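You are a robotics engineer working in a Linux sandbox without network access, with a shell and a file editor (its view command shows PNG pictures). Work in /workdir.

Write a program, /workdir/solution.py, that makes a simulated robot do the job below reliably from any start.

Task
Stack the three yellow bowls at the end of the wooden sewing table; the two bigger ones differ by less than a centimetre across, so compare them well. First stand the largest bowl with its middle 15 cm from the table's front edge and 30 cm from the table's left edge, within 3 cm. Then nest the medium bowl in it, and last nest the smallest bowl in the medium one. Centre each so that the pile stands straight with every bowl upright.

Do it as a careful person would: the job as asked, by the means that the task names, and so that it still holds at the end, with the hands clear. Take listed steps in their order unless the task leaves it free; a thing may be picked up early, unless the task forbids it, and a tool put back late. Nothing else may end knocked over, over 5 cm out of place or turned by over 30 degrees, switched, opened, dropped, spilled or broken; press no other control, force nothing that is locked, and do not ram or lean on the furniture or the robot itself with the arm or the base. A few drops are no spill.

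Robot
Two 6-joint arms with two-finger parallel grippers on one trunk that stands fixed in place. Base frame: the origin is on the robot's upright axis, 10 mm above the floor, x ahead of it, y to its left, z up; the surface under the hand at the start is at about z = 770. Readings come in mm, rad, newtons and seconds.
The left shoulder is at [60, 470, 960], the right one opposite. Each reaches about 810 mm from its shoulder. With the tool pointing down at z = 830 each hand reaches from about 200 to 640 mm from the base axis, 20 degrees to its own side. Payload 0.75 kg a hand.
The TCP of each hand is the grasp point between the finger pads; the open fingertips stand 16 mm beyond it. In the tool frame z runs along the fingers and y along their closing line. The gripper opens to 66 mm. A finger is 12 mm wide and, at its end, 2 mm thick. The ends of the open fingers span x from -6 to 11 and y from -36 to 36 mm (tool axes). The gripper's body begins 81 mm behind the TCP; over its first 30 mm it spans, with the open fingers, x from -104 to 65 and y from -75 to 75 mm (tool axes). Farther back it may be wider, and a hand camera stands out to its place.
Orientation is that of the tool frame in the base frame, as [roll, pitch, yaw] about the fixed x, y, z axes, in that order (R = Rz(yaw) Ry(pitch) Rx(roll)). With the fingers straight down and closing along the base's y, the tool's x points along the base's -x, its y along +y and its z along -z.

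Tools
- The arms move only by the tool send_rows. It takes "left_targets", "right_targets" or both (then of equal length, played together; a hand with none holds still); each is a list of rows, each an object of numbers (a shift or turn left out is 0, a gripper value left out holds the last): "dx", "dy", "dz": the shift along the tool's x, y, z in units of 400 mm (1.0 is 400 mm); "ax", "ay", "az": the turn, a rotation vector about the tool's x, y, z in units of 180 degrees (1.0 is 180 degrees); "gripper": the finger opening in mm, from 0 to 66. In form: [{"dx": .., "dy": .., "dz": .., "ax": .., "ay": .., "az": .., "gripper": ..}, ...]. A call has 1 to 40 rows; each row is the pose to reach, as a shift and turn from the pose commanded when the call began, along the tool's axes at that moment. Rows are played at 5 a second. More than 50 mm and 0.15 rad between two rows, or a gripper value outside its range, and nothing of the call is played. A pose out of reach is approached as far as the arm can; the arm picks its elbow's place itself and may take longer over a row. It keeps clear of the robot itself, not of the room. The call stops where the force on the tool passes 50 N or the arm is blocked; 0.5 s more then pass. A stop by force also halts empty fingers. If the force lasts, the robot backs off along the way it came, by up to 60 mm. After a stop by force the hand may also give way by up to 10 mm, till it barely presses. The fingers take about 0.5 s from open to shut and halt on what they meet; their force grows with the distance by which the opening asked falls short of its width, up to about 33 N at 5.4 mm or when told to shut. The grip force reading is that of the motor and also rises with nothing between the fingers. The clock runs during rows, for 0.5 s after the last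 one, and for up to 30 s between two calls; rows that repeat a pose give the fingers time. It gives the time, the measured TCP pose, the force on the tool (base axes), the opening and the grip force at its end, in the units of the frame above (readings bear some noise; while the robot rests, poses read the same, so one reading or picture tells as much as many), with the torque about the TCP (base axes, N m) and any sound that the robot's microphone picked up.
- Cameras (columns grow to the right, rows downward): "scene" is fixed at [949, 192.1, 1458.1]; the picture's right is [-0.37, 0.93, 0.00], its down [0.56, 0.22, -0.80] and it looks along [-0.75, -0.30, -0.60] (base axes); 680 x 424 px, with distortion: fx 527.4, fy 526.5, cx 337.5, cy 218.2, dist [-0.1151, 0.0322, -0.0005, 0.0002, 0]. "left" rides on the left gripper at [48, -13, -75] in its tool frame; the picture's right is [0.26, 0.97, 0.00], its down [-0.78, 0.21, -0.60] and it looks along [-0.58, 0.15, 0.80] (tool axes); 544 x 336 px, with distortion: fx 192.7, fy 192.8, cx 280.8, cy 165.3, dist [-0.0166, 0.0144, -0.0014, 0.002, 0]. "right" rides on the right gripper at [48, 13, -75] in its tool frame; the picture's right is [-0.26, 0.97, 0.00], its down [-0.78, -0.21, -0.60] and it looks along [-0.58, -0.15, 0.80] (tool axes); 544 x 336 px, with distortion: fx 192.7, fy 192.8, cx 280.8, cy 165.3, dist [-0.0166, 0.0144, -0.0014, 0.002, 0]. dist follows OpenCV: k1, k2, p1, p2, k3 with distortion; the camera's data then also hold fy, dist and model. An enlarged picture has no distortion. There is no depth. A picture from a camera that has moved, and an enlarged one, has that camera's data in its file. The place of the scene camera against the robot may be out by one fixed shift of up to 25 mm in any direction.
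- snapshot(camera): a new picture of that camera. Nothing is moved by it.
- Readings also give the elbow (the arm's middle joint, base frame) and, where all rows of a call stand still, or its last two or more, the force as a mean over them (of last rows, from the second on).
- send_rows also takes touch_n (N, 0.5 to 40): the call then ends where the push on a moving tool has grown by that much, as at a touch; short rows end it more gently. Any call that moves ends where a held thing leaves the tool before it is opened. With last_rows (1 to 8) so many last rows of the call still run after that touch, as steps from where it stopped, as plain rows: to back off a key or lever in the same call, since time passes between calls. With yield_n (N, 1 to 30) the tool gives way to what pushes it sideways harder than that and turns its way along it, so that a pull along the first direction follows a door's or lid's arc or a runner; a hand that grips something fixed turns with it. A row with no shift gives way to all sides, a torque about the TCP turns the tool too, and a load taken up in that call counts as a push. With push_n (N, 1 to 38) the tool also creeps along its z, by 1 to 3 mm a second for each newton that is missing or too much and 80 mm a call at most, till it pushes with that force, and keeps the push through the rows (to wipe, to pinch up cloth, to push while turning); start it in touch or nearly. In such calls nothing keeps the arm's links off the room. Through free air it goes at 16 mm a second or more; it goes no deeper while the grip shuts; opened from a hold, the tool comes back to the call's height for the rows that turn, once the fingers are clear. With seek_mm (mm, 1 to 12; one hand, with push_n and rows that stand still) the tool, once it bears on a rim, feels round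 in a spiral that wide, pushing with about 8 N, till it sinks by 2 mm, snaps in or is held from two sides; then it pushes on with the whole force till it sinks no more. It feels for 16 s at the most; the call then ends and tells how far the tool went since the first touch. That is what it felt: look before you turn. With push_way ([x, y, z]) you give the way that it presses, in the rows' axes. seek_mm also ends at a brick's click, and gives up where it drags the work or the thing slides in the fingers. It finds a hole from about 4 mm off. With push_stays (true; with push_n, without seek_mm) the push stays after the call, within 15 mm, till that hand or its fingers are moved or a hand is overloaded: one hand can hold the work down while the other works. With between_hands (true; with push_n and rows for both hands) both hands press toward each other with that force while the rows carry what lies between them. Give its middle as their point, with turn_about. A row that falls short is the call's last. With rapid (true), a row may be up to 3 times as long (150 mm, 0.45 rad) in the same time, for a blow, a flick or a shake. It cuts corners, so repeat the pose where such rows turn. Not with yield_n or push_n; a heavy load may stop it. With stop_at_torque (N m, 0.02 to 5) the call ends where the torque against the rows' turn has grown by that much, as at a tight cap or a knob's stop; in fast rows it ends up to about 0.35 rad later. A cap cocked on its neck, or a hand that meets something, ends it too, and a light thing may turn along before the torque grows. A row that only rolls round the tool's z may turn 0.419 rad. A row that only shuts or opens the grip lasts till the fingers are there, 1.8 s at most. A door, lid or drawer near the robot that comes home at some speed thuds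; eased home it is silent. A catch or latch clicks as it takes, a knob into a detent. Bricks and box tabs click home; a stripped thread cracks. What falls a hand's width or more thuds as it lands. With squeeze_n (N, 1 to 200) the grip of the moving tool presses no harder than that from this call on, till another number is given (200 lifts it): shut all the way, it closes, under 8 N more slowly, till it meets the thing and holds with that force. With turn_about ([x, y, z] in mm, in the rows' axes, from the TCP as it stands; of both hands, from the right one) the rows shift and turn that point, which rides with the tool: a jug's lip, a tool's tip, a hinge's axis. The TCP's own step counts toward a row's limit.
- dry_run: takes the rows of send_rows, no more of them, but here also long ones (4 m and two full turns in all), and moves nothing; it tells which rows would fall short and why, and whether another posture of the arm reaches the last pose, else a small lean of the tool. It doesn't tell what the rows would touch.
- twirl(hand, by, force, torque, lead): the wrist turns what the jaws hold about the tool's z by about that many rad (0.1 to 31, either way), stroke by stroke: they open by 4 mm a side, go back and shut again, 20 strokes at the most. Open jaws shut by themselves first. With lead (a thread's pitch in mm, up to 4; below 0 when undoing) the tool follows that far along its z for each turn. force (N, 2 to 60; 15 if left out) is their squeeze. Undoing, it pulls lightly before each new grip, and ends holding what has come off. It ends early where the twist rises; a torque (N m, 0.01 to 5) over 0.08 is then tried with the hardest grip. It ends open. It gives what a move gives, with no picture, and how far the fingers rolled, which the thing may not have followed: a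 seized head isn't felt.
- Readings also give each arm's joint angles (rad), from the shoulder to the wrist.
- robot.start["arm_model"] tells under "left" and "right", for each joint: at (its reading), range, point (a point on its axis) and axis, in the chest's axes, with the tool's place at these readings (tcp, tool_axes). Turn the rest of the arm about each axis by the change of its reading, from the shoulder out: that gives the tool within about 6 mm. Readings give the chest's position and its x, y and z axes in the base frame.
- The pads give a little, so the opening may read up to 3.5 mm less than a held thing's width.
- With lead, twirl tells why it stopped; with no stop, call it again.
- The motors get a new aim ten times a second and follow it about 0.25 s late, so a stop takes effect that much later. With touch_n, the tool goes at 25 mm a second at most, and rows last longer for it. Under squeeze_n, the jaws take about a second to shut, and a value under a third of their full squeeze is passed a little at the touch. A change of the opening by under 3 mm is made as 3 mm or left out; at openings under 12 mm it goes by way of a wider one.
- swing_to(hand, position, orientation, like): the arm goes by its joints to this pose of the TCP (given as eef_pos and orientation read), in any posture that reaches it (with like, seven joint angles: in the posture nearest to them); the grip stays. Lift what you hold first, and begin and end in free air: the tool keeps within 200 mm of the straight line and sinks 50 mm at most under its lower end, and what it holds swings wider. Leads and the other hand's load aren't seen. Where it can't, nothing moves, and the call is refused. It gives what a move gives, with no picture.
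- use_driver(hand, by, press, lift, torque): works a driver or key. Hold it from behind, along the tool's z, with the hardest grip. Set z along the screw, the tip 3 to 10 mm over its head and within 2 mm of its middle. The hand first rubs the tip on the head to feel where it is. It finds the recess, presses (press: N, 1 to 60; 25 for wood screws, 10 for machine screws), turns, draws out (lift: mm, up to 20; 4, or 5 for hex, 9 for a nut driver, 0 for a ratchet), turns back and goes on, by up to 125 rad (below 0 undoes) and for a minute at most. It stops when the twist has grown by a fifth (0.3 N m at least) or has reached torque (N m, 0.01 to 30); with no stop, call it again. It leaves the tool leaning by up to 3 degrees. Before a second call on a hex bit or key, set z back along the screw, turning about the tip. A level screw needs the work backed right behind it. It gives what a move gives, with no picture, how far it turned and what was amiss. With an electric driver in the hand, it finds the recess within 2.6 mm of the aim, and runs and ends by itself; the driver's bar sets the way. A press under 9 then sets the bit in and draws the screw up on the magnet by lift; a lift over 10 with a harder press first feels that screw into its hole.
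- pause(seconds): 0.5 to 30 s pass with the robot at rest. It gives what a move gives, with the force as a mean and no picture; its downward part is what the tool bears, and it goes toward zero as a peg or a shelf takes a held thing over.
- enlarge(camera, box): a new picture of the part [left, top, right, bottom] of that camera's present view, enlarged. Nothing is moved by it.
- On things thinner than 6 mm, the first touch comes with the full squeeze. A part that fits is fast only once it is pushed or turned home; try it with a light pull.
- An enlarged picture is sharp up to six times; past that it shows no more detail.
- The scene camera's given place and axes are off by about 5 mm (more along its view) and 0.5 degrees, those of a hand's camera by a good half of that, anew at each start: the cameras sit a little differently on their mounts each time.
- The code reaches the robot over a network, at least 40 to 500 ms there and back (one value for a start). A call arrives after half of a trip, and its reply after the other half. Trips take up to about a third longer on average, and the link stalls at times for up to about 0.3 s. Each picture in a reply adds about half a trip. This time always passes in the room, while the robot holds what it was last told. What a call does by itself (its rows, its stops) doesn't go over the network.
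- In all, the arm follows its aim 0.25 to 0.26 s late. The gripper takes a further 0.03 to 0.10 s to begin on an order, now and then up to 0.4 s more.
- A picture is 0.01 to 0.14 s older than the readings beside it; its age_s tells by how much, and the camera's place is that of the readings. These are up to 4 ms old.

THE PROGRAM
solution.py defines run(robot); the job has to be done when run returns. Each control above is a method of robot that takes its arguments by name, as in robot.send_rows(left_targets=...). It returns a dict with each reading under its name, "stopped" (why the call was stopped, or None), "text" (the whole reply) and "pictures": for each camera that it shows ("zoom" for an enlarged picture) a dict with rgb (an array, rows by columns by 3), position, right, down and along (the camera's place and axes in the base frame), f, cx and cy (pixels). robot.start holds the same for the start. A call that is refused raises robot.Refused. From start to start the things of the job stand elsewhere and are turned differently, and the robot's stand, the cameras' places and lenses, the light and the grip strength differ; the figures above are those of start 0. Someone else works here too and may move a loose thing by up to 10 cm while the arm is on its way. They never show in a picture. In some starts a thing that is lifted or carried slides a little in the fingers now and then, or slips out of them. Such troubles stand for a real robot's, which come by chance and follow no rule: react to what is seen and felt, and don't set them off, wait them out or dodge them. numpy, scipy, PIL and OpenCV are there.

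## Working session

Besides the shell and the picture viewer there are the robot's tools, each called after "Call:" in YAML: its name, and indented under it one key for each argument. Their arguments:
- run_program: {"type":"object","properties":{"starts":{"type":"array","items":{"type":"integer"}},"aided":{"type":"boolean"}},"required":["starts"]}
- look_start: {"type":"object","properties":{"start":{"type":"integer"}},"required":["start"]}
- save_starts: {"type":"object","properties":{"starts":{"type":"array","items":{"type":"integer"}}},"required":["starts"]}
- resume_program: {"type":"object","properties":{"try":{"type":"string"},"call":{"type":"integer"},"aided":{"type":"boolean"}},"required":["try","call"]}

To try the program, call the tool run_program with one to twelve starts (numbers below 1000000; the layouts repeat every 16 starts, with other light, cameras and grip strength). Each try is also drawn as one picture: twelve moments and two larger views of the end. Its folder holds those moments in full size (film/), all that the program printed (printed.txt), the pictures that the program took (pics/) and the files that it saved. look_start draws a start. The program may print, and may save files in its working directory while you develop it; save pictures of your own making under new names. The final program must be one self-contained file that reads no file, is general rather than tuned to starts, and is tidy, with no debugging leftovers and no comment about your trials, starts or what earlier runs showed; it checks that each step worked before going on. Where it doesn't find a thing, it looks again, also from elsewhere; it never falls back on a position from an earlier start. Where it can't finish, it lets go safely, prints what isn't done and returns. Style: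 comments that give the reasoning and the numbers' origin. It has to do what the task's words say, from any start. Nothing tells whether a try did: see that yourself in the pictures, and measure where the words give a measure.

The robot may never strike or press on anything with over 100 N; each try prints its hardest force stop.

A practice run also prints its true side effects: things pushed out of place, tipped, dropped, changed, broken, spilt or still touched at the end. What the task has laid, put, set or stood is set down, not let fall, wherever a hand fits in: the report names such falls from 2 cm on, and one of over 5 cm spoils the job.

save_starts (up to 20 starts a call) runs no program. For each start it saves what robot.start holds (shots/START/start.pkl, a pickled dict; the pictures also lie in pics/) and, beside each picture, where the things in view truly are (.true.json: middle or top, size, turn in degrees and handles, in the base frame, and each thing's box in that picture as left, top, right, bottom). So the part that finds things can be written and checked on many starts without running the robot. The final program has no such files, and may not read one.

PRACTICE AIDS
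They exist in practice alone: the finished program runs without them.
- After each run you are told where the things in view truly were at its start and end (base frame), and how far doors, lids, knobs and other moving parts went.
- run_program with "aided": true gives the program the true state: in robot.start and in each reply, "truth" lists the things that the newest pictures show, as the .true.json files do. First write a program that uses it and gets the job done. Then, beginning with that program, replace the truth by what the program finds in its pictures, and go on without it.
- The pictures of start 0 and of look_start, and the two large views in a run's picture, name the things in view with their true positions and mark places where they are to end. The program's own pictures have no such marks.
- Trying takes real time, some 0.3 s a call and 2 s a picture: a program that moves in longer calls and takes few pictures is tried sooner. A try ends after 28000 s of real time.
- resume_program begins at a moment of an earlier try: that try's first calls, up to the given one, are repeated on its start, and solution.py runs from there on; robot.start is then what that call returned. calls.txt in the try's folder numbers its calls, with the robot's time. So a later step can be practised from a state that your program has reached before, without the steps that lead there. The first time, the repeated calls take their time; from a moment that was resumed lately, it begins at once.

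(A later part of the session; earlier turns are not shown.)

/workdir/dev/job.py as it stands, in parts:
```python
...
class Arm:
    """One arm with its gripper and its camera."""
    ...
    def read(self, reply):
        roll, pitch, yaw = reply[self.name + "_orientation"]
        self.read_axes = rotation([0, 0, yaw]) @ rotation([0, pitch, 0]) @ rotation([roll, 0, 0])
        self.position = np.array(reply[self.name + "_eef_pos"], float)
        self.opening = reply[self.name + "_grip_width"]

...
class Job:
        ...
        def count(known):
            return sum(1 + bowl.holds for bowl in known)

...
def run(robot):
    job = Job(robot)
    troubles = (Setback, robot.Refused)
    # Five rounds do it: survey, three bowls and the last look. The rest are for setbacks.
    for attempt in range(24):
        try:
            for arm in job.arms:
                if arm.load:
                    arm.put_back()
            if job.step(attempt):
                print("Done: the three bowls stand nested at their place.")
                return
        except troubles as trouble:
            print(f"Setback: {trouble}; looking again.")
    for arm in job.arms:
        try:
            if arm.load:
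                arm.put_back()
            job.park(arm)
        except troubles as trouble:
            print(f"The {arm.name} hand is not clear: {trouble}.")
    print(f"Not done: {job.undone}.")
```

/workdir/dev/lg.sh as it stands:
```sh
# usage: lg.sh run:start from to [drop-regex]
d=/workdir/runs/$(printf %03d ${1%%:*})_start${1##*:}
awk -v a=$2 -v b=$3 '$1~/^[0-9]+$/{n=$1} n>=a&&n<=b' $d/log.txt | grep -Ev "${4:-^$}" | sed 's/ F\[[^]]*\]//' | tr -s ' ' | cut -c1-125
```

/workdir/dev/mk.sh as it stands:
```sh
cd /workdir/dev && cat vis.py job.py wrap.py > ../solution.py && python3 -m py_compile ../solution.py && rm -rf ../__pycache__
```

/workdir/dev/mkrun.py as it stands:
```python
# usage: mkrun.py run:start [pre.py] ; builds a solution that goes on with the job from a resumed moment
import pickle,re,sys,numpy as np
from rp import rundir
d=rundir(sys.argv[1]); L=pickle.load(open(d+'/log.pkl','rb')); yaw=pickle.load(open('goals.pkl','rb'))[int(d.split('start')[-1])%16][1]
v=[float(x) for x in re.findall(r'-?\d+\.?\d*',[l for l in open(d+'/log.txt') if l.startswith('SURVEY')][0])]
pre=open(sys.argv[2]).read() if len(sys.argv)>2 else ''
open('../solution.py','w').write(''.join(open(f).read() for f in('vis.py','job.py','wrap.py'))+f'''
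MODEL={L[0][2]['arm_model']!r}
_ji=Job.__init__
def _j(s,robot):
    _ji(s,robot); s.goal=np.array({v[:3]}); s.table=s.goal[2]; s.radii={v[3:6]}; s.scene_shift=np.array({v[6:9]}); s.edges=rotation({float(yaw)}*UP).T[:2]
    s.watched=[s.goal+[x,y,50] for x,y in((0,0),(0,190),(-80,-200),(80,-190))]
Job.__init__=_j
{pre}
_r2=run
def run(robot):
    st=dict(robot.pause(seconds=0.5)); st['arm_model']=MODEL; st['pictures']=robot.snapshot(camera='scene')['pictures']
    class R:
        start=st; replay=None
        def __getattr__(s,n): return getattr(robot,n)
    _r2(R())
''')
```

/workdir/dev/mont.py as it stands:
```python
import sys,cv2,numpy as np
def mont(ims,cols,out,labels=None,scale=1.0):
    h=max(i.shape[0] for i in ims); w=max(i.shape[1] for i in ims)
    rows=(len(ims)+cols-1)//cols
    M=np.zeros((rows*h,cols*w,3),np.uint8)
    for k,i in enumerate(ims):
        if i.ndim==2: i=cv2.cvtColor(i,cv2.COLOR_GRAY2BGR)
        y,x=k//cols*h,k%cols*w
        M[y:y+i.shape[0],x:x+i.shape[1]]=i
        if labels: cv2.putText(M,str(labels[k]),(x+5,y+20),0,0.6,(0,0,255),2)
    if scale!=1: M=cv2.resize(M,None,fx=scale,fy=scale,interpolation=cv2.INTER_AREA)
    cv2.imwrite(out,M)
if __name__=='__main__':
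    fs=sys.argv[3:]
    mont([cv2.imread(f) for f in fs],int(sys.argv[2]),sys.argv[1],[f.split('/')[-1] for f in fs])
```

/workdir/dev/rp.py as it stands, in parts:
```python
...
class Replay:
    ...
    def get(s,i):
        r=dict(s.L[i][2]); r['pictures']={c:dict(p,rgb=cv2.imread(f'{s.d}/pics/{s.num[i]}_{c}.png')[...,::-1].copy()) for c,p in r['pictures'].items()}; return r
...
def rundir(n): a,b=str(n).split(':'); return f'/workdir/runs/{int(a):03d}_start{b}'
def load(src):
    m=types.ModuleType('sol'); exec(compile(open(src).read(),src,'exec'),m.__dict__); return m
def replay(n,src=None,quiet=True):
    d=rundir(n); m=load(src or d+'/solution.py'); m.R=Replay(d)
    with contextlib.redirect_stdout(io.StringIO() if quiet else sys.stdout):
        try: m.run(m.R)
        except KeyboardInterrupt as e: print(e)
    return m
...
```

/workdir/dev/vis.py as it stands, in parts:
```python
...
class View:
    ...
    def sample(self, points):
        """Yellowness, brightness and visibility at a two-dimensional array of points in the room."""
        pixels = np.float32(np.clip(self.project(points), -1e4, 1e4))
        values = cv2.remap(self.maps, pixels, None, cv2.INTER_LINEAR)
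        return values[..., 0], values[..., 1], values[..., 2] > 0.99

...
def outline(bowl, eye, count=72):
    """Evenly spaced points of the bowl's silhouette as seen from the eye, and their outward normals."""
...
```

```bash
cd /workdir/dev && python3 - <<'E'
p='job.py'; s=open(p).read()
def rep(a,b):
    global s
    assert a in s, a
    s=s.replace(a,b)
rep('''    troubles = (Setback, robot.Refused)
''','''    troubles = (Setback, robot.Refused)
    history = []
''')
rep('''                return
        except troubles as trouble:
            print(f"Setback: {trouble}; looking again.")
''','''                return
            history.clear()
        except troubles as trouble:
            print(f"Setback: {trouble}.")
            history.append(str(trouble))
            if history.count(str(trouble)) == 5:    # that is no longer chance, and trying on won't mend it
                break
''')
open(p,'w').write(s)
p='mkrun.py'; s=open(p).read()
rep("Job.__init__=_j\n","Job.__init__=_j\n_lk=Arm.look\nArm.look=lambda s,table=None:_lk(s,{v[2]} if s.wood is None else table)\n")
open(p,'w').write(s)
E
sh mk.sh
```

```text
(no output)
```

Call:
run_program:
  starts: [16,17,18,19,20,21,22,23,24,25]
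  aided: true

```text
start 16: the program ran to its end; ended at 130 s after 100 calls; force stops 0; side effects: none; picture: runs/019_start16/film.png
truly, at the start (base frame, mm): large bowl middle [476.0, -225.0, 816.0], turned 89.0 degrees; medium bowl middle [402.0, 156.0, 814.0], turned -141.0 degrees; small bowl middle [315.0, -245.0, 804.0], turned 105.0 degrees; hem piece middle [587.0, -36.0, 771.0], its own corners [[669.0, -111.0, 771.0], [675.0, 26.0, 771.0], [509.0, 37.0, 771.0], [502.0, -100.0, 772.0]], 100% lying open; marking chalk middle [567.0, -238.0, 774.0], turned 48.0 degrees; presser feet drawer middle [421.0, 26.0, 625.0], slid to 55.1 (shut 0.0, open 328.0)
truly, at the end (base frame, mm): large bowl middle [399.0, -32.0, 816.0], turned 90.0 degrees; sewing table top top [485.0, -1136.0, 770.0], turned -91.0 degrees; medium bowl middle [399.0, -31.0, 823.0], turned -142.0 degrees; small bowl middle [400.0, -32.0, 819.0], turned 65.0 degrees; pattern weight middle [581.0, -458.0, 789.0], turned 89.0 degrees; pattern weight middle [583.0, -338.0, 789.0], turned 89.0 degrees; pattern weight middle [602.0, -399.0, 789.0], turned 89.0 degrees; coat button middle [584.0, -298.0, 772.0], turned 112.0 degrees; marking chalk middle [567.0, -238.0, 774.0], turned 48.0 degrees; tracing sheet middle [597.0, -618.0, 770.0], its own corners [[685.0, -691.0, 770.0], [688.0, -551.0, 770.0], [508.0, -546.0, 770.0], [505.0, -686.0, 771.0]], 100% lying open
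truly, parts that move: presser feet drawer slides from 0 (shut) to 328 (open) mm: 55.1 at the start, 55.1 to 55.1 on the way, 55.1 at the end; hand crank machine crank turns from 0 (shut) to 360 (open) degrees: 0 at the start, 0 to 0 on the way, 0 at the end; hand crank machine bobbin drawer slides from 0 (shut) to 55 (open) mm: 0 at the start, 0 to 0 on the way, 0 at the end; hand crank machine foot lever turns from 0 (shut) to 50 (open) degrees: 0 at the start, 0 to 0 on the way, 0 at the end
SURVEY goal [393.4 -39.6 769.3] radii [76.3 72.5 58. ] shift [ 14.5  -2.6 -17.9]
Done: the three bowls stand nested at their place.

start 17: the program ran to its end; ended at 194 s after 122 calls; force stops 0; side effects: none; picture: runs/019_start17/film.png
truly, at the start (base frame, mm): large bowl middle [504.0, -138.0, 832.0], turned 95.0 degrees; medium bowl middle [383.0, 243.0, 830.0], turned -1.0 degrees; small bowl middle [339.0, -162.0, 821.0], turned 122.0 degrees; marking chalk middle [596.0, -141.0, 792.0], turned -126.0 degrees; coat button middle [620.0, -196.0, 791.0], turned -62.0 degrees; pattern weight middle [623.0, -238.0, 807.0], turned 95.0 degrees; hem piece middle [594.0, 63.0, 789.0], its own corners [[683.0, -4.0, 789.0], [675.0, 134.0, 790.0], [508.0, 127.0, 790.0], [516.0, -11.0, 790.0]], 100% lying open; pattern weight middle [648.0, -296.0, 807.0], turned 95.0 degrees
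truly, at the end (base frame, mm): large bowl middle [415.0, 47.0, 832.0], turned 92.0 degrees; sewing table top top [612.0, -1042.0, 788.0], turned -85.0 degrees; medium bowl middle [415.0, 47.0, 839.0], turned -10.0 degrees; small bowl middle [418.0, 48.0, 835.0], turned 77.0 degrees; pattern weight middle [634.0, -358.0, 807.0], turned 95.0 degrees; pattern weight middle [648.0, -296.0, 807.0], turned 95.0 degrees; pattern weight middle [623.0, -238.0, 807.0], turned 95.0 degrees; tracing sheet middle [667.0, -516.0, 789.0], its own corners [[763.0, -578.0, 789.0], [751.0, -438.0, 789.0], [572.0, -454.0, 789.0], [584.0, -593.0, 789.0]], 100% lying open
truly, parts that move: hand crank machine crank turns from 0 (shut) to 360 (open) degrees: 0 at the start, 0 to 0 on the way, 0 at the end; hand crank machine bobbin drawer slides from 0 (shut) to 55 (open) mm: 0 at the start, 0 to 0 on the way, 0 at the end; hand crank machine needle bar slides from 0 (shut) to 24 (open) mm: 0 at the start, 0 to 0 on the way, 0 at the end; hand crank machine foot lever turns from 0 (shut) to 50 (open) degrees: 0 at the start, 0 to 0 on the way, 0 at the end; hand crank machine presser foot slides from 0 (shut) to 13 (open) mm: 0 at the start, 0 to 0 on the way, 0 at the end
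SURVEY goal [410.   41.2 786.2] radii [72.  69.  55.5] shift [ -1.5  -1.8 -10.2]
Setback: the bowl has slid toward the fingertips.
Done: the three bowls stand nested at their place.

start 18: the program ran to its end; ended at 158 s after 103 calls; force stops 0; side effects: none; picture: runs/019_start18/film.png
truly, at the start (base frame, mm): large bowl middle [448.0, -263.0, 826.0], turned 88.0 degrees; medium bowl middle [358.0, 126.0, 824.0], turned -3.0 degrees; small bowl middle [299.0, -238.0, 815.0], turned 88.0 degrees; pattern weight middle [555.0, -376.0, 800.0], turned 88.0 degrees; coat button middle [556.0, -334.0, 784.0], turned 112.0 degrees; pattern weight middle [573.0, -437.0, 800.0], turned 88.0 degrees; marking chalk middle [539.0, -276.0, 785.0], turned -132.0 degrees; pattern weight middle [551.0, -496.0, 800.0], turned 88.0 degrees; hand crank machine crank middle [775.0, -386.0, 988.0], turned to 0.0 degrees (shut 0.0, open 360.0); hem piece middle [561.0, -73.0, 782.0], its own corners [[642.0, -150.0, 782.0], [649.0, -12.0, 782.0], [483.0, 0.0, 782.0], [475.0, -138.0, 783.0]], 100% lying open; tracing sheet middle [567.0, -656.0, 782.0], its own corners [[654.0, -729.0, 781.0], [659.0, -589.0, 781.0], [479.0, -584.0, 781.0], [475.0, -724.0, 782.0]], 100% lying open; light pad key middle [703.0, -570.0, 795.0], slid to -0.0 (shut 0.0, open 3.0); hand crank machine middle [781.0, -170.0, 920.0], turned -92.0 degrees; presser feet drawer middle [416.0, -12.0, 637.0], slid to 33.3 (shut 0.0, open 328.0)
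truly, at the end (base frame, mm): large bowl middle [376.0, -70.0, 826.0], turned 119.0 degrees; sewing table top top [451.0, -1173.0, 781.0], turned -92.0 degrees; medium bowl middle [376.0, -70.0, 833.0], turned -9.0 degrees; small bowl middle [378.0, -67.0, 829.0], turned 69.0 degrees; pattern weight middle [551.0, -496.0, 800.0], turned 88.0 degrees; pattern weight middle [555.0, -376.0, 800.0], turned 88.0 degrees; pattern weight middle [573.0, -437.0, 800.0], turned 88.0 degrees; coat button middle [556.0, -334.0, 784.0], turned 112.0 degrees; marking chalk middle [539.0, -276.0, 785.0], turned -132.0 degrees; tracing sheet middle [567.0, -656.0, 782.0], its own corners [[654.0, -729.0, 781.0], [659.0, -589.0, 781.0], [479.0, -584.0, 781.0], [475.0, -724.0, 782.0]], 100% lying open
truly, parts that move: hand crank machine crank turns from 0 (shut) to 360 (open) degrees: 0 at the start, 0 to 0 on the way, 0 at the end; light pad key slides from 0 (shut) to 3 (open) mm: -0 at the start, -0 to -0 on the way, -0 at the end; presser feet drawer slides from 0 (shut) to 328 (open) mm: 33.3 at the start, 33.3 to 33.3 on the way, 33.3 at the end; hand crank machine bobbin drawer slides from 0 (shut) to 55 (open) mm: 0 at the start, 0 to 0 on the way, 0 at the end; hand crank machine foot lever turns from 0 (shut) to 50 (open) degrees: 0 at the start, 0 to 0 on the way, 0 at the end; hand crank machine feed dog slides from -3 (shut) to 3 (open) mm: 0 at the start, 0 to 0 on the way, 0 at the end; hand crank machine presser foot slides from 0 (shut) to 13 (open) mm: 0 at the start, 0 to 0 on the way, 0 at the end
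SURVEY goal [369.8 -63.8 779. ] radii [75.1 71.6 56.8] shift [ 4.6 -0.1 -0.8]
Done: the three bowls stand nested at their place.

start 19: the program ran to its end; ended at 131 s after 104 calls; force stops 0; side effects: none; picture: runs/019_start19/film.png
truly, at the start (base frame, mm): large bowl middle [532.0, -122.0, 818.0], turned 95.0 degrees; sewing table top top [641.0, -1026.0, 774.0], turned -85.0 degrees; medium bowl middle [394.0, 255.0, 816.0], turned 126.0 degrees; small bowl middle [368.0, -194.0, 807.0], turned -148.0 degrees; hem piece middle [621.0, 79.0, 775.0], its own corners [[711.0, 12.0, 775.0], [702.0, 150.0, 776.0], [535.0, 142.0, 775.0], [544.0, 5.0, 776.0]], 100% lying open
truly, at the end (base frame, mm): large bowl middle [439.0, 70.0, 818.0], turned 93.0 degrees; sewing table top top [641.0, -1026.0, 774.0], turned -85.0 degrees; medium bowl middle [439.0, 70.0, 825.0], turned 119.0 degrees; small bowl middle [441.0, 73.0, 821.0], turned 171.0 degrees; pattern weight middle [661.0, -342.0, 793.0], turned 95.0 degrees
truly, parts that move: hand crank machine crank turns from 0 (shut) to 360 (open) degrees: 0 at the start, 0 to 0 on the way, 0 at the end; light pad key slides from 0 (shut) to 3 (open) mm: -0 at the start, -0 to -0 on the way, -0 at the end; hand crank machine bobbin drawer slides from 0 (shut) to 55 (open) mm: 0 at the start, 0 to 0 on the way, 0 at the end; hand crank machine feed dog slides from -3 (shut) to 3 (open) mm: 0 at the start, 0 to 0 on the way, 0 at the end; hand crank machine needle bar slides from 0 (shut) to 24 (open) mm: 0 at the start, 0 to 0 on the way, 0 at the end; hand crank machine foot lever turns from 0 (shut) to 50 (open) degrees: 0 at the start, 0 to 0 on the way, 0 at the end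; hand crank machine presser foot slides from 0 (shut) to 13 (open) mm: 0 at the start, 0 to 0 on the way, 0 at the end
SURVEY goal [436.3  60.4 774.2] radii [72.9 69.5 55.1] shift [ 4.1  8.2 -8.1]
Setback: the right arm fell short (no reason given).
Setback: the right arm fell short (no reason given).
Done: the three bowls stand nested at their place.

start 20: the program ran to its end; ended at 158 s after 98 calls; force stops 0; side effects: none; picture: runs/019_start20/film.png
truly, at the start (base frame, mm): large bowl middle [493.0, -201.0, 833.0], turned 85.0 degrees; medium bowl middle [434.0, 200.0, 831.0], turned -60.0 degrees; small bowl middle [336.0, -181.0, 822.0], turned 3.0 degrees; marking chalk middle [583.0, -219.0, 794.0], turned -135.0 degrees; coat button middle [597.0, -279.0, 792.0], turned -72.0 degrees; pattern weight middle [593.0, -320.0, 809.0], turned 85.0 degrees; hem piece middle [616.0, -18.0, 790.0], its own corners [[693.0, -99.0, 790.0], [708.0, 38.0, 791.0], [542.0, 59.0, 791.0], [527.0, -77.0, 792.0]], 100% lying open; pattern weight middle [608.0, -381.0, 809.0], turned 85.0 degrees
truly, at the end (base frame, mm): large bowl middle [435.0, -7.0, 833.0], turned 106.0 degrees; medium bowl middle [435.0, -7.0, 843.0], turned -66.0 degrees; small bowl middle [439.0, -7.0, 839.0], turned -42.0 degrees; pattern weight middle [583.0, -439.0, 809.0], turned 85.0 degrees; pattern weight middle [608.0, -381.0, 809.0], turned 85.0 degrees; pattern weight middle [593.0, -320.0, 809.0], turned 85.0 degrees; tracing sheet middle [589.0, -600.0, 790.0], its own corners [[673.0, -678.0, 790.0], [685.0, -538.0, 790.0], [506.0, -523.0, 790.0], [494.0, -662.0, 790.0]], 100% lying open; coat button middle [597.0, -279.0, 792.0], turned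 -72.0 degrees; marking chalk middle [583.0, -219.0, 794.0], turned -135.0 degrees
truly, parts that move: hand crank machine crank turns from 0 (shut) to 360 (open) degrees: 0 at the start, 0 to 0 on the way, 0 at the end; hand crank machine bobbin drawer slides from 0 (shut) to 55 (open) mm: 0 at the start, 0 to 0 on the way, 0 at the end; hand crank machine needle bar slides from 0 (shut) to 24 (open) mm: 0 at the start, 0 to 0 on the way, 0 at the end
SURVEY goal [431.6  -4.6 798. ] radii [71.6 68.3 54.3] shift [ 7.9 -5.7 -6. ]
Done: the three bowls stand nested at their place.

start 21: the program ran to its end; ended at 108 s after 74 calls; force stops 0; side effects: none; picture: runs/019_start21/film.png
truly, at the start (base frame, mm): large bowl middle [487.0, -152.0, 834.0], turned 91.0 degrees; sewing table top top [534.0, -1061.0, 788.0], turned -89.0 degrees; medium bowl middle [377.0, 230.0, 832.0], turned 109.0 degrees; small bowl middle [322.0, -202.0, 822.0], turned -104.0 degrees; hem piece middle [590.0, 43.0, 789.0], its own corners [[675.0, -30.0, 789.0], [676.0, 108.0, 789.0], [509.0, 112.0, 789.0], [508.0, -25.0, 790.0]], 100% lying open; marking chalk middle [579.0, -161.0, 792.0], turned -129.0 degrees
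truly, at the end (base frame, mm): large bowl middle [487.0, -152.0, 834.0], turned 91.0 degrees; sewing table top top [534.0, -1061.0, 788.0], turned -89.0 degrees; medium bowl middle [377.0, 230.0, 832.0], turned 109.0 degrees; small bowl middle [322.0, -202.0, 822.0], turned -104.0 degrees; pattern weight middle [602.0, -380.0, 807.0], turned 91.0 degrees; pattern weight middle [621.0, -319.0, 807.0], turned 91.0 degrees; tracing sheet middle [625.0, -539.0, 789.0], its own corners [[716.0, -608.0, 788.0], [713.0, -468.0, 788.0], [533.0, -471.0, 788.0], [536.0, -611.0, 789.0]], 100% lying open; pattern weight middle [599.0, -260.0, 807.0], turned 91.0 degrees; coat button middle [599.0, -219.0, 790.0], turned -65.0 degrees
truly, parts that move: hand crank machine crank turns from 0 (shut) to 360 (open) degrees: 0 at the start, 0 to 0 on the way, 0 at the end; hand crank machine bobbin drawer slides from 0 (shut) to 55 (open) mm: 0 at the start, 0 to 0 on the way, 0 at the end
SURVEY goal [400.   36.5 789.6] radii [75.9 72.4 57.3] shift [ 5.9 15.1 -2.2]
Setback: the bowl is not where it was seen last.
Setback: the bowl is not where it was seen last.
Setback: the bowl is not where it was seen last.
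Setback: the bowl is not where it was seen last.
Setback: the bowl is not where it was seen last.
Not done: the large bowl was last seen 208 mm from its place; no bowl is nested.

start 22: the program ran to its end; ended at 127 s after 99 calls; force stops 0; side effects: none; picture: runs/019_start22/film.png
truly, at the start (base frame, mm): large bowl middle [473.0, -211.0, 829.0], turned 84.0 degrees; medium bowl middle [442.0, 195.0, 827.0], turned -168.0 degrees; small bowl middle [322.0, -179.0, 818.0], turned 87.0 degrees; marking chalk middle [562.0, -231.0, 788.0], turned 43.0 degrees
truly, at the end (base frame, mm): large bowl middle [410.0, -9.0, 829.0], turned 90.0 degrees; sewing table top top [402.0, -1118.0, 784.0], turned -96.0 degrees; medium bowl middle [410.0, -9.0, 836.0], turned 168.0 degrees; small bowl middle [411.0, -13.0, 832.0], turned 68.0 degrees; pattern weight middle [557.0, -451.0, 803.0], turned 84.0 degrees; pattern weight middle [583.0, -394.0, 803.0], turned 84.0 degrees; pattern weight middle [570.0, -332.0, 803.0], turned 84.0 degrees; tracing sheet middle [559.0, -613.0, 785.0], its own corners [[641.0, -692.0, 785.0], [656.0, -553.0, 785.0], [477.0, -533.0, 785.0], [462.0, -672.0, 785.0]], 100% lying open; coat button middle [574.0, -292.0, 787.0], turned -73.0 degrees; marking chalk middle [562.0, -231.0, 788.0], turned 43.0 degrees
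truly, parts that move: hand crank machine crank turns from 0 (shut) to 360 (open) degrees: 0 at the start, 0 to 0 on the way, 0 at the end; presser feet drawer slides from 0 (shut) to 328 (open) mm: 0 at the start, 0 to 0 on the way, 0 at the end; hand crank machine bobbin drawer slides from 0 (shut) to 55 (open) mm: 0 at the start, 0 to 0 on the way, 0 at the end
SURVEY goal [407.1 -11.4 776. ] radii [76.  72.2 57.2] shift [ -6.7  -1.8 -11.8]
Done: the three bowls stand nested at their place.

start 23: the program ran to its end; ended at 178 s after 125 calls; force stops 0; side effects: none; picture: runs/019_start23/film.png
truly, at the start (base frame, mm): large bowl middle [466.0, -230.0, 818.0], turned 91.0 degrees; sewing table top top [511.0, -1140.0, 773.0], turned -89.0 degrees; medium bowl middle [355.0, 153.0, 816.0], turned -83.0 degrees; small bowl middle [302.0, -246.0, 806.0], turned -70.0 degrees; marking chalk middle [557.0, -239.0, 777.0], turned -130.0 degrees; hem piece middle [569.0, -36.0, 773.0], its own corners [[654.0, -109.0, 773.0], [655.0, 29.0, 774.0], [488.0, 33.0, 774.0], [487.0, -104.0, 774.0]], 100% lying open; coat button middle [577.0, -298.0, 775.0], turned 115.0 degrees; pattern weight middle [578.0, -339.0, 792.0], turned 91.0 degrees
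truly, at the end (base frame, mm): large bowl middle [383.0, -38.0, 818.0], turned 117.0 degrees; sewing table top top [511.0, -1140.0, 773.0], turned -89.0 degrees; medium bowl middle [383.0, -39.0, 825.0], turned -88.0 degrees; small bowl middle [385.0, -37.0, 821.0], turned -112.0 degrees; pattern weight middle [580.0, -459.0, 792.0], turned 91.0 degrees; pattern weight middle [578.0, -339.0, 792.0], turned 91.0 degrees; pattern weight middle [599.0, -398.0, 792.0], turned 91.0 degrees; coat button middle [577.0, -298.0, 775.0], turned 115.0 degrees; marking chalk middle [557.0, -239.0, 777.0], turned -130.0 degrees; tracing sheet middle [602.0, -618.0, 773.0], its own corners [[694.0, -687.0, 773.0], [691.0, -547.0, 773.0], [511.0, -550.0, 773.0], [514.0, -690.0, 773.0]], 100% lying open
truly, parts that move: hand crank machine crank turns from 0 (shut) to 360 (open) degrees: 0 at the start, 0 to 0 on the way, 0 at the end; light pad key slides from 0 (shut) to 3 (open) mm: -0 at the start, -0 to -0 on the way, -0 at the end; hand crank machine bobbin drawer slides from 0 (shut) to 55 (open) mm: 0 at the start, 0 to 0 on the way, 0 at the end; hand crank machine needle bar slides from 0 (shut) to 24 (open) mm: 0 at the start, 0 to 0 on the way, 0 at the end; hand crank machine feed dog slides from -3 (shut) to 3 (open) mm: 0 at the start, 0 to 0 on the way, 0 at the end; hand crank machine presser foot slides from 0 (shut) to 13 (open) mm: 0 at the start, 0 to 0 on the way, 0 at the end
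SURVEY goal [387.1 -41.2 769.6] radii [75.8 72.6 57.4] shift [ -0.2   8.9 -11.4]
Setback: the bowl is not in the fingers.
Setback: the bowl is not where it was seen last.
Done: the three bowls stand nested at their place.

start 24: the program ran to its end; ended at 138 s after 112 calls; force stops 0; side effects: none; picture: runs/019_start24/film.png
truly, at the start (base frame, mm): large bowl middle [512.0, -182.0, 821.0], turned 84.0 degrees; sewing table top top [445.0, -1090.0, 775.0], turned -96.0 degrees; medium bowl middle [476.0, 222.0, 819.0], turned -68.0 degrees; small bowl middle [365.0, -146.0, 809.0], turned 84.0 degrees; marking chalk middle [601.0, -202.0, 779.0], turned -137.0 degrees; coat button middle [614.0, -263.0, 777.0], turned 107.0 degrees; pattern weight middle [610.0, -303.0, 794.0], turned 84.0 degrees
truly, at the end (base frame, mm): large bowl middle [447.0, 7.0, 821.0], turned 93.0 degrees; sewing table top top [445.0, -1090.0, 775.0], turned -96.0 degrees; medium bowl middle [447.0, 7.0, 828.0], turned -87.0 degrees; small bowl middle [450.0, 4.0, 824.0], turned 59.0 degrees; pattern weight middle [597.0, -423.0, 794.0], turned 84.0 degrees; pattern weight middle [623.0, -365.0, 794.0], turned 84.0 degrees; tracing sheet middle [600.0, -584.0, 775.0], its own corners [[682.0, -663.0, 775.0], [696.0, -524.0, 775.0], [518.0, -505.0, 775.0], [503.0, -644.0, 776.0]], 100% lying open; pattern weight middle [610.0, -303.0, 794.0], turned 84.0 degrees; coat button middle [614.0, -263.0, 777.0], turned 107.0 degrees
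truly, parts that move: hand crank machine crank turns from 0 (shut) to 360 (open) degrees: 0 at the start, 0 to 0 on the way, 0 at the end; hand crank machine bobbin drawer slides from 0 (shut) to 55 (open) mm: 0 at the start, 0 to 0 on the way, 0 at the end; light pad key slides from 0 (shut) to 3 (open) mm: -0 at the start, -0 to -0 on the way, -0 at the end; hand crank machine needle bar slides from 0 (shut) to 24 (open) mm: 0 at the start, 0 to 0 on the way, 0 at the end; hand crank machine presser foot slides from 0 (shut) to 13 (open) mm: 0 at the start, 0 to 0 on the way, 0 at the end
SURVEY goal [447.8   8.2 777.6] radii [75.6 72.2 57.3] shift [  0.4 -10.8  -9.1]
Setback: the bowl is not where it was seen last.
Done: the three bowls stand nested at their place.

start 25: the program ran to its end; ended at 139 s after 115 calls; force stops 0; side effects: none; picture: runs/019_start25/film.png
truly, at the start (base frame, mm): large bowl middle [463.0, -224.0, 833.0], turned 84.0 degrees; medium bowl middle [418.0, 176.0, 831.0], turned 27.0 degrees; small bowl middle [307.0, -180.0, 822.0], turned -178.0 degrees; marking chalk middle [552.0, -244.0, 792.0], turned -137.0 degrees; coat button middle [564.0, -305.0, 790.0], turned 107.0 degrees; pattern weight middle [560.0, -345.0, 807.0], turned 84.0 degrees; pattern weight middle [574.0, -407.0, 807.0], turned 84.0 degrees; hem piece middle [589.0, -44.0, 789.0], its own corners [[664.0, -126.0, 789.0], [683.0, 10.0, 789.0], [518.0, 35.0, 789.0], [499.0, -101.0, 790.0]], 100% lying open; pattern weight middle [547.0, -464.0, 807.0], turned 84.0 degrees; thread spool middle [795.0, -219.0, 1075.0], turned 177.0 degrees
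truly, at the end (base frame, mm): large bowl middle [400.0, -28.0, 833.0], turned 98.0 degrees; sewing table top top [395.0, -1132.0, 788.0], turned -96.0 degrees; medium bowl middle [400.0, -28.0, 843.0], turned 11.0 degrees; small bowl middle [403.0, -25.0, 839.0], turned -164.0 degrees; pattern weight middle [547.0, -464.0, 807.0], turned 84.0 degrees; pattern weight middle [574.0, -407.0, 807.0], turned 84.0 degrees; pattern weight middle [560.0, -345.0, 807.0], turned 84.0 degrees; coat button middle [564.0, -305.0, 790.0], turned 107.0 degrees; tracing sheet middle [550.0, -625.0, 789.0], its own corners [[632.0, -705.0, 788.0], [647.0, -565.0, 788.0], [468.0, -546.0, 788.0], [453.0, -685.0, 789.0]], 100% lying open; marking chalk middle [552.0, -244.0, 792.0], turned -137.0 degrees
truly, parts that move: hand crank machine crank turns from 0 (shut) to 360 (open) degrees: 0 at the start, 0 to 0 on the way, 0 at the end; presser feet drawer slides from 0 (shut) to 328 (open) mm: 27.4 at the start, 27.4 to 27.4 on the way, 27.4 at the end; hand crank machine bobbin drawer slides from 0 (shut) to 55 (open) mm: 0 at the start, 0 to 0 on the way, 0 at the end; hand crank machine needle bar slides from 0 (shut) to 24 (open) mm: 0 at the start, 0 to 0 on the way, 0 at the end; hand crank machine foot lever turns from 0 (shut) to 50 (open) degrees: 0 at the start, 0 to 0 on the way, 0 at the end; hand crank machine presser foot slides from 0 (shut) to 13 (open) mm: 0 at the start, 0 to 0 on the way, 0 at the end
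SURVEY goal [401.2 -27.4 785.3] radii [76.2 72.4 57.3] shift [-0.1  2.3 -4.2]
Setback: the bowl is not where it was seen last.
Done: the three bowls stand nested at their place.
```

```bash
cd /workdir/dev && python3 summ.py 19; sh lg.sh 19:21 20 40 'park|close_up' | cut -c1-115; sh lg.sh 19:19 76 96 'park|close_up|inspect_load' | cut -c1-110
```

```text
16: L/M 1.052 goal(-2,-1) pile (-5,-1) (-1,2) (-1,2) fall l4/1° m16/4° s14/6° end 2 (1,1) (1,1) 
17: L/M 1.043 goal(0,-4) pile (95,-192) (7,-1) (7,3) (7,3) fall l14/8° m14/4° s3/6° end 8 (0,0) (3,0) ['bowl has slid toward the finge']
18: L/M 1.049 goal(-2,0) pile (1,4) (6,1) (3,1) fall m16/5° s14/4° end 3 (0,1) (4,1) 
19: L/M 1.049 goal(4,1) pile (4,9) (8,9) (8,11) fall m12/5° s8/6° end 14 (0,1) (4,1) ['right arm fell short (no reaso', 'right arm fell short (no reaso']
20: L/M 1.048 goal(1,-2) pile (-1,-2) (7,-1) (6,-2) fall m10/6° s15/6° end 6 (0,0) (4,0) 
21: L/M 1.048 pile fall end 206 (398,0) (172,0) ['bowl is not where it was seen ', 'bowl is not where it was seen ', 'bowl is not where it was seen ', 'bowl is not where it was seen ', 'bowl is not where it was seen ', 'Not done: the large bowl was l']
22: L/M 1.053 goal(-3,2) pile (-6,3) (-3,4) (-3,4) fall m12/5° s14/4° end 5 (0,0) (4,0) 
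23: L/M 1.044 goal(0,3) pile (-4,4) (0,0) (1,4) fall m16/4° s9/6° end 4 (1,0) (2,0) ['bowl is not in the fingers.', 'bowl is not where it was seen ']
24: L/M 1.047 goal(2,-4) pile (-6,-6) (-5,-7) (-5,-8) fall m14/5° s16/5° end 10 (0,1) (4,1) ['bowl is not where it was seen ']
25: L/M 1.052 goal(-1,-1) pile (-3,3) (-1,-1) (-2,-1) fall l6/1° m9/4° s11/5° end 3 (0,0) (4,0) ['bowl is not where it was seen ']
 stock [([486, -153], 75.9, 0, False), ([375, 231], 72.4, 0, False), ([320, -203], 57.3, 0, False)]
 23 t37 r pick<stand n12 at [ 433 -243 985] err [-1.9 -2.8 -1.1] w43.9 
 24 fit seek [ 483.1 -143.5 891.1] R75.9 tilt [ 0.1 -4.8] d [-2.6 9.4 12. ] m0.70 s0.78
 25 t40 r pick<stand n7 at [ 443 -221 912] err [ 0.1 1.3 -0. ] w43.9 
 26 fit sight [ 484.4 -149.7 876.6] R75.9 tilt [-1. -1.2] d [ 1.2 1.9 -6.6] m0.67 s0.72 l err [-1.8 3.3 -1.3]
 27 t43 r pick<stand n6 at [ 450 -213 865] err [ 2.3 -0.6 0.2] w43.9 
 28 fit sight [ 484.1 -145.6 867.2] R75.9 tilt [3.2 1.8] d [ 0.3 4.9 -7.2] m0.47 s0.79 l err [ -5.3 5.1 -10.7]
Setback: the bowl is not where it was seen last.
 stock [([486, -153], 75.9, 0, False), ([375, 231], 72.4, 0, False), ([320, -203], 57.2, 0, False)]
 36 t55 r pick<stand n12 at [ 438 -245 980] err [ 2.1 -5.4 -6.2] w43.9 
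 37 fit seek [ 482.1 -154.7 888.1] R75.9 tilt [ 2.2 -4.9] d [-3.7 -2. 8.9] m0.74 s0.79
 38 t58 r pick<stand n6 at [ 444 -230 912] err [-1. 3.7 0.6] w43.9 
 39 fit sight [ 486.1 -154.9 880.8] R75.9 tilt [-0.4 -2. ] d [ 0.4 7.9 -1.7] m0.44 s0.78 l err [-0.6 -1.3 2.8]
Setback: the bowl is not where it was seen last.
 76 t96 r pick<nest n6 at [ 370 -254 879] err [ 1.6 -0.6 0.2] w43.8 
 77 fit sight [ 368. -192.6 841.2] R55.1 tilt [0.5 0.3] d [ 0.1 -2.3 -1.9] m1.00 s0.80 s err [-0.2 1.2 2.4]
 78 t98 r pick<nest n6 at [ 367 -245 839] err [-1. 0.3 0.1] w43.8 
 79 fit sight [ 368.3 -193. 840.5] R55.1 tilt [ 0.2 -0.3] d [-0.1 -0.6 -1. ] m0.97 s0.78 s err [0.1 1.2 1.7]
 80 t100 r pick<nest n5 at [ 367 -245 838] err [-0.7 0.6 -0.2] w3.5 
 81 t101 r pick<nest n5 at [ 367 -246 866] err [ 0.5 -0.8 -2.6] w3.5 
 TRUE s [ 372 -192 833] tilt 2 foot 800 R 55.0
 depth 14
 83 t104 r carry_low<nest n12 at [490 -88 864] err [ 0.9 -2. -3. ] w3.5 
 TRUE s [532 -54 830] tilt 3 foot 798 R 55.0
 depth 18
 85 t106 r nest<step n6 at [491 -88 942] err [ 1.1 0. -9.2] w3.5 
 86 t109 r nest<step n9 at [402 25 957] err [-1.3 -1. 7. ] w3.5 
 TRUE s [436 71 925] tilt 2 foot 892 R 55.0
 depth 15
 87 fit nest [442. 70.3 862.2] R72.9 tilt [0. 0.] d [ 3.6 3.2 -0.2] m1.00 s0.29 l err [3. 2.3 2. ]
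 88 t111 r settle<nest n5 at [405 31 927] err [-2.4 2.9 1. ] w3.5 
 TRUE s [437 76 893] tilt 3 foot 860 R 55.0
 depth 19
 89 fit nest [442. 70.4 862.1] R72.9 tilt [0. 0.] d [-0.1 0. -0.2] m1.00 s0.25 l err [3. 2.4 1.8]
 90 t113 r settle<nest n6 at [407 29 880] err [-1. -0.4 -7.4] w3.5 
 91 t114 r settle<nest n2 at [411 27 884] err [ 2.3 -2.6 -2.5] w3.5 
 92 t114 r settle<nest n2 at [411 31 893] err [2.7 1.5 5.9] w3.5 
 93 t116 r settle<nest n7 at [409 31 871] err [-0.7 0.3 3.5] w3.5 
 94 t118 r settle<nest n2 at [409 31 870] err [-0.7 0.4 2.8] w3.5 
 95 t118 r settle<nest n2 at [409 32 866] err [-0.6 0.6 -1.8] w3.5 
 TRUE l [439 69 818] tilt 0 foot 774 R 72.0
 TRUE m [439 70 825] tilt 1 foot 783 R 68.25
 TRUE s [440 74 829] tilt 6 foot 796 R 55.0
```

```bash
cd /workdir/dev && sh lg.sh 19:19 96 102 'close_up|inspect_load' | cut -c1-110; cat sh2.py; python3 sh2.py 19:21=24,26,28,39; python3 -c "
import pickle
L=pickle.load(open('../runs/019_start19/log.pkl','rb'))
for i in (97,98,99): print(L[i][2]['text'][:330].replace('\n',' | '), L[i][2]['right_joint angles'])
print(L[0][2]['arm_model']['right']['range'])"
```

```text
 97 t121 r release<release n5 at [409 32 870] err [0.3 0.1 3.9] w15.8 
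 98 t123 r release<release n8 at [408 29 928] err [1. 0.5 8. ] w15.4 REACH 
 99 t124 r park<take_stock n4 at [407 27 932] err [ -0.9 -1.2 -37.5] w15.4 REACH 
Setback: the right arm fell short (no reason given).
100 t125 r park<take_stock n4 at [406 27 936] err [ -0.6 -0.8 -33.6] w15.4 REACH 
Setback: the right arm fell short (no reason given).
101 t126 r park<take_stock n4 at [405 25 940] err [ -0.9 -1.2 -29.1] w15.4 REACH 
102 t130 r park<take_stock n21 at [ 321 -440 1031] err [ 1.4 0.3 -2.9] w65.8 
 TRUE l [439 70 818] tilt 0 foot 774 R 72.0
 TRUE s [441 73 821] tilt 1 foot 788 R 55.0
from rp import *
ims=[]
for a in sys.argv[1:]:
    r,ns=a.split('='); m=replay(r)
    for n in ns.split(','):
        show(m,[int(n)],1,'b.png'); ims.append(cv2.imread('b.png'))
mont(ims,3,'a.png')
t: 121.2 | left_eef_pos: [320.4, 440.6, 1039.4] | left_orientation: [-3.107, 0.061, 1.569] | left_contact_force: [12.2, -1.6, 2.9] | left_mean force: [12.81, -1.86, 3.39] | left_ft_torque: [-0.06, -0.39, 0.04] | left_grip_width: 66.0 | left_grasp_force: 0.1 | left_joint angles: [0.066, -0.297, 0.0, 1.955, 0.061, 1.517, -1.513] | left_elbow: [28.9 [0.965, 1.091, 0.0, 0.405, -0.007, 1.553, -1.564]
t: 123.2 | left_eef_pos: [320.4, 440.6, 1039.4] | left_orientation: [-3.107, 0.061, 1.569] | left_contact_force: [12.4, -3.0, 3.7] | left_ft_torque: [-0.13, -0.4, 0.07] | left_grip_width: 66.0 | left_grasp_force: 0.0 | left_joint angles: [0.066, -0.297, 0.0, 1.955, 0.061, 1.517, -1.513] | left_elbow: [28.9, 472.0, 1264.2] | right_eef_pos: [407.5, [0.965, 1.077, 0.0, 0.237, -0.01, 1.702, -1.564]
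t: 124.0 | left_eef_pos: [320.4, 440.6, 1039.4] | left_orientation: [-3.107, 0.061, 1.569] | left_contact_force: [11.9, -2.1, 3.7] | left_ft_torque: [-0.12, -0.43, 0.03] | left_grip_width: 66.0 | left_grasp_force: 0.1 | left_joint angles: [0.066, -0.297, 0.0, 1.955, 0.061, 1.517, -1.513] | left_elbow: [28.9, 472.0, 1264.2] | right_eef_pos: [406.6 [0.965, 1.075, 0.0, 0.229, -0.009, 1.714, -1.564]
[[-3.05433, 3.05433], [-1.81514, 1.22173], [0.0, 0.0], [0.03491, 3.10669], [-3.05433, 3.05433], [-1.8326, 2.19911], [-3.05433, 3.05433]]
```

View /workdir/dev/a.png

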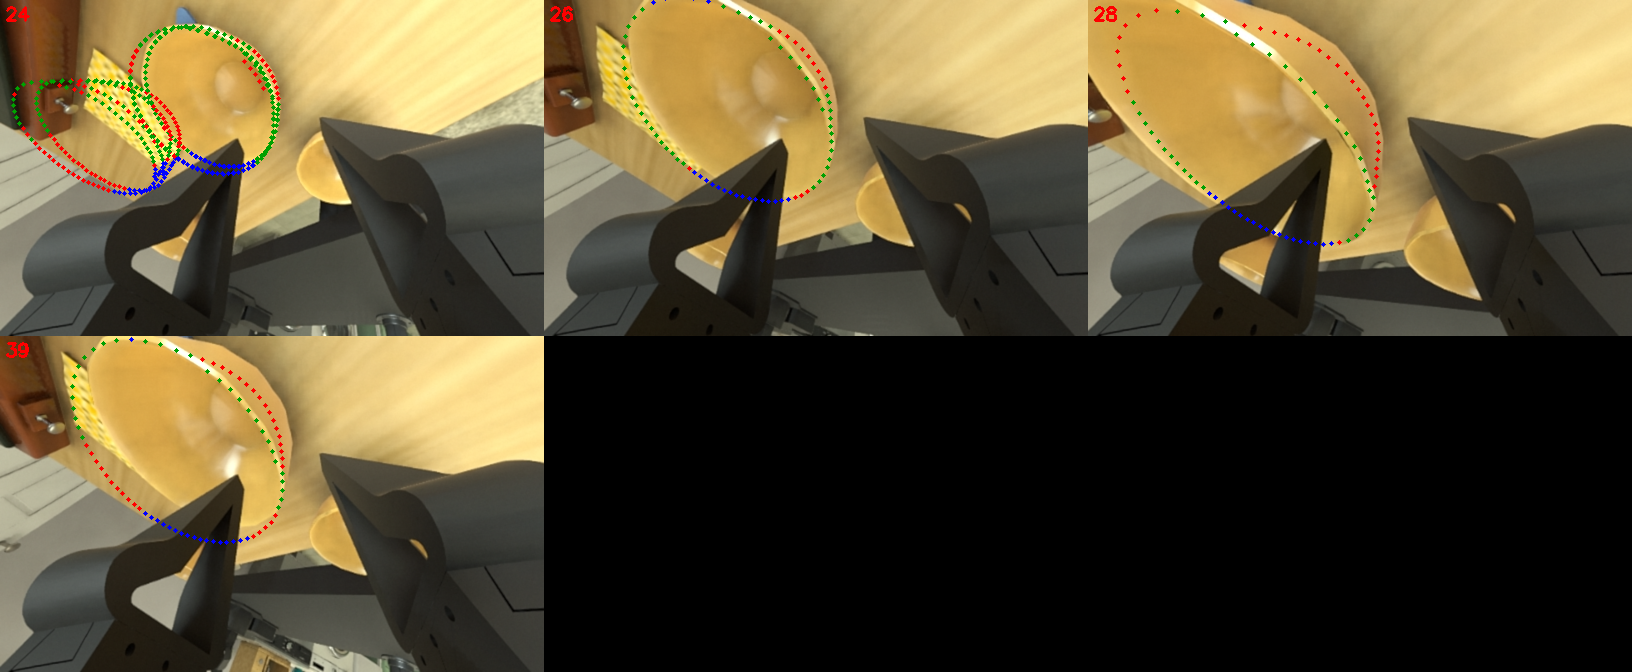

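```bash
cd /workdir/dev && cat common.py | head -40; cat t12.py; python3 - <<'E'
import cv2,numpy as np,glob
np.set_printoptions(precision=2,suppress=True,linewidth=200)
from rp import *
R=Replay(rundir('19:21')); im=R.get(28)['pictures']['right']['rgb']
for n,(x,y) in dict(inside=(120,90),inside2=(200,180),outside=(270,100),outside2=(220,40),shade=(310,130),shade2=(275,50),lit=(420,60),far=(20,140)).items():
    c=im[y-3:y+4,x-3:x+4].reshape(-1,3).astype(float); l=np.log(c.mean(0)+12); print(n,c.mean(0).round(),c.std(0).round(1),'y',round(.25*l[0]+.75*l[1]-l[2],2),'r-g',round(l[0]-l[1],2),'L',round(l[1],2))
E
```

```text
import numpy as np, cv2, pickle, json
from mont import mont
def proj(p,X):
    X=np.asarray(X,float)-p['position']
    z=X@p['along']; x=X@p['right']/z; y=X@p['down']/z
    if p.get('dist') is not None:
        k1,k2,p1,p2,k3=p['dist']; r2=x*x+y*y; s=1+k1*r2+k2*r2**2+k3*r2**3
        x,y=x*s+2*p1*x*y+p2*(r2+2*x*x), y*s+p1*(r2+2*y*y)+2*p2*x*y
    uv=np.stack([p['f']*x+p['cx'],p.get('fy',p['f'])*y+p['cy']],-1)
    uv[z<1]=-1e4
    return uv
def circ(c,r,n=90):
    a=np.linspace(0,2*np.pi,n,endpoint=False)
    return np.array(c)+r*np.stack([np.cos(a),np.sin(a),0*a],1)
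def dots(im,uv,col,r=0):
    for u,v in uv:
        if abs(u)<5000 and abs(v)<5000: cv2.circle(im,(int(round(u)),int(round(v))),r,col,-1)
def truth(s):
    T={}
    for c in ['scene','left','right']:
        for t in json.load(open(f'/workdir/shots/{s}/pics/000_{c}.true.json'))['things']: T[t['name']]=t
    return T
def rim(t):
    return np.array([*t['centre'][:2],t['foot_top_z'][1]-1.5]), (t['size'][0]+t['size'][1])/4
def table(t):
    a=np.radians(t['yaw']+90); ex=np.array([np.cos(a),np.sin(a),0]); ey=np.array([-np.sin(a),np.cos(a),0])
    return np.array(t['top']),ex,ey
import pickle,time
from vis import *
from common import rim
from rp import *
TT=pickle.load(open('truth.pkl','rb')); t0=time.time(); bad=[]
for s in range(96):
    st=pickle.load(open(f'/workdir/shots/{s}/start.pkl','rb')); sc=View(st['pictures']['scene']); sc.learn_wood(780); B=find_bowls(sc,780)
    tc=np.array([rim(TT[s%16][n+' bowl'])[0] for n in ('large','medium','small')])
    e=[round(np.linalg.norm(tc-b.centre,axis=1).min()) for b in B]
    if len(B)!=3 or max(e)>45 or any(b.tipped for b in B): bad.append((s,e,[int(b.tipped) for b in B]))
print(bad,time.time()-t0)
inside [207. 159.  71.] [1.  0.9 0.7] y 0.79 r-g 0.25 L 5.14
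inside2 [42. 36. 22.] [5.7 5.6 5.2] y 0.38 r-g 0.12 L 3.88
outside [191. 149.  81.] [2.5 1.8 1.7] y 0.61 r-g 0.23 L 5.08
outside2 [222. 175.  94.] [2.5 1.8 1.1] y 0.62 r-g 0.23 L 5.23
shade [158. 133.  80.] [4.7 4.8 3.5] y 0.5 r-g 0.16 L 4.98
shade2 [155. 134.  84.] [2.2 2.1 1.4] y 0.45 r-g 0.13 L 4.98
lit [230. 200. 129.] [1.6 1.6 1.6] y 0.44 r-g 0.13 L 5.36
far [159. 124.  73.] [34.9 40.  30.3] y 0.53 r-g 0.23 L 4.91
```

```bash
cd /workdir/dev && cat > t17.py <<'E'
from rp import *
from multiprocessing import Pool
np.set_printoptions(precision=2,suppress=True,linewidth=200)
def one(r):
    m=replay(r); out={}
    for f in m.FITS:
        v,b=f['view'],f['fit']
        if f['who'] not in('sight','close_up'): continue
        P,N=m.outline(b,v.position); g=lambda d:(lambda y,l,s:y[s])(*v.sample((P+d*N)[None]))
        out.setdefault((f['who'][0],round(float(v.wood),2) if f['who']=='sight' else 0),[]).append([v.wood,np.median(g(7)),np.percentile(g(-7),20),np.median(g(-7)),b.match])
    return r+' '+' '.join(f"{k[0]}{np.r_[np.mean(x,0)[:4],np.min(x,0)[4]]}" for k,x in out.items())
with Pool(2) as P: print('\n'.join(P.map(one,sys.argv[1:])))
E
python3 t17.py 19:{16..25} 17:28 17:46 17:68
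```

```text
19:16 c[0.4 0.4 0.9 1.  0.9] s[0.4 0.4 0.7 0.8 0.9] s[0.4 0.4 0.8 0.9 0.9]
19:17 c[0.5 0.5 1.  1.  1. ] s[0.6 0.6 0.9 1.1 0.9] s[0.4 0.4 0.7 0.9 0.9]
19:18 c[0.3 0.3 0.7 0.8 1. ] s[0.4 0.4 0.8 0.9 0.9] s[0.4 0.4 0.7 0.9 0.9]
19:19 c[0.2 0.3 1.  1.1 0.9] s[0.3 0.3 0.9 1.1 0.9] s[0.3 0.3 1.  1.2 1. ]
19:20 c[0.4 0.4 0.9 1.  1. ] s[0.5 0.5 1.  1.1 0.8] s[0.5 0.5 0.9 1.1 0.9]
19:21 c[0.6 0.6 0.8 0.9 0.9] s[0.6 0.5 0.5 0.7 0.3]
19:22 c[0.3 0.3 0.6 0.6 0.9] s[0.4 0.4 0.6 0.7 0.9] s[0.4 0.4 0.6 0.8 0.9]
19:23 c[0.4 0.4 1.  1.1 0.3] s[0.4 0.5 0.8 0.9 0.2] s[0.4 0.4 0.8 1.  0.9]
19:24 c[0.2 0.2 0.7 0.7 1. ] s[0.3 0.4 0.6 0.7 0.2] s[0.3 0.3 0.5 0.7 0.9]
19:25 c[0.3 0.3 1.  1.1 0.8] s[0.4 0.4 0.8 0.9 0.2] s[0.4 0.4 0.9 1.2 0.9]
17:28 c[0.4 0.4 0.8 0.9 0.9] s[0.4 0.4 0.7 0.8 0.1] s[0.4 0.4 0.7 0.9 0.9]
17:46 c[0.4 0.4 0.8 0.9 0.8] s[0.4 0.4 0.6 0.7 0.8] s[0.3 0.3 0.6 0.7 0.9]
17:68 c[0.3 0.3 0.7 0.8 0.9] s[0.3 0.3 0.6 0.7 0.9] s[0.2 0.2 0.5 0.8 0.9]
```

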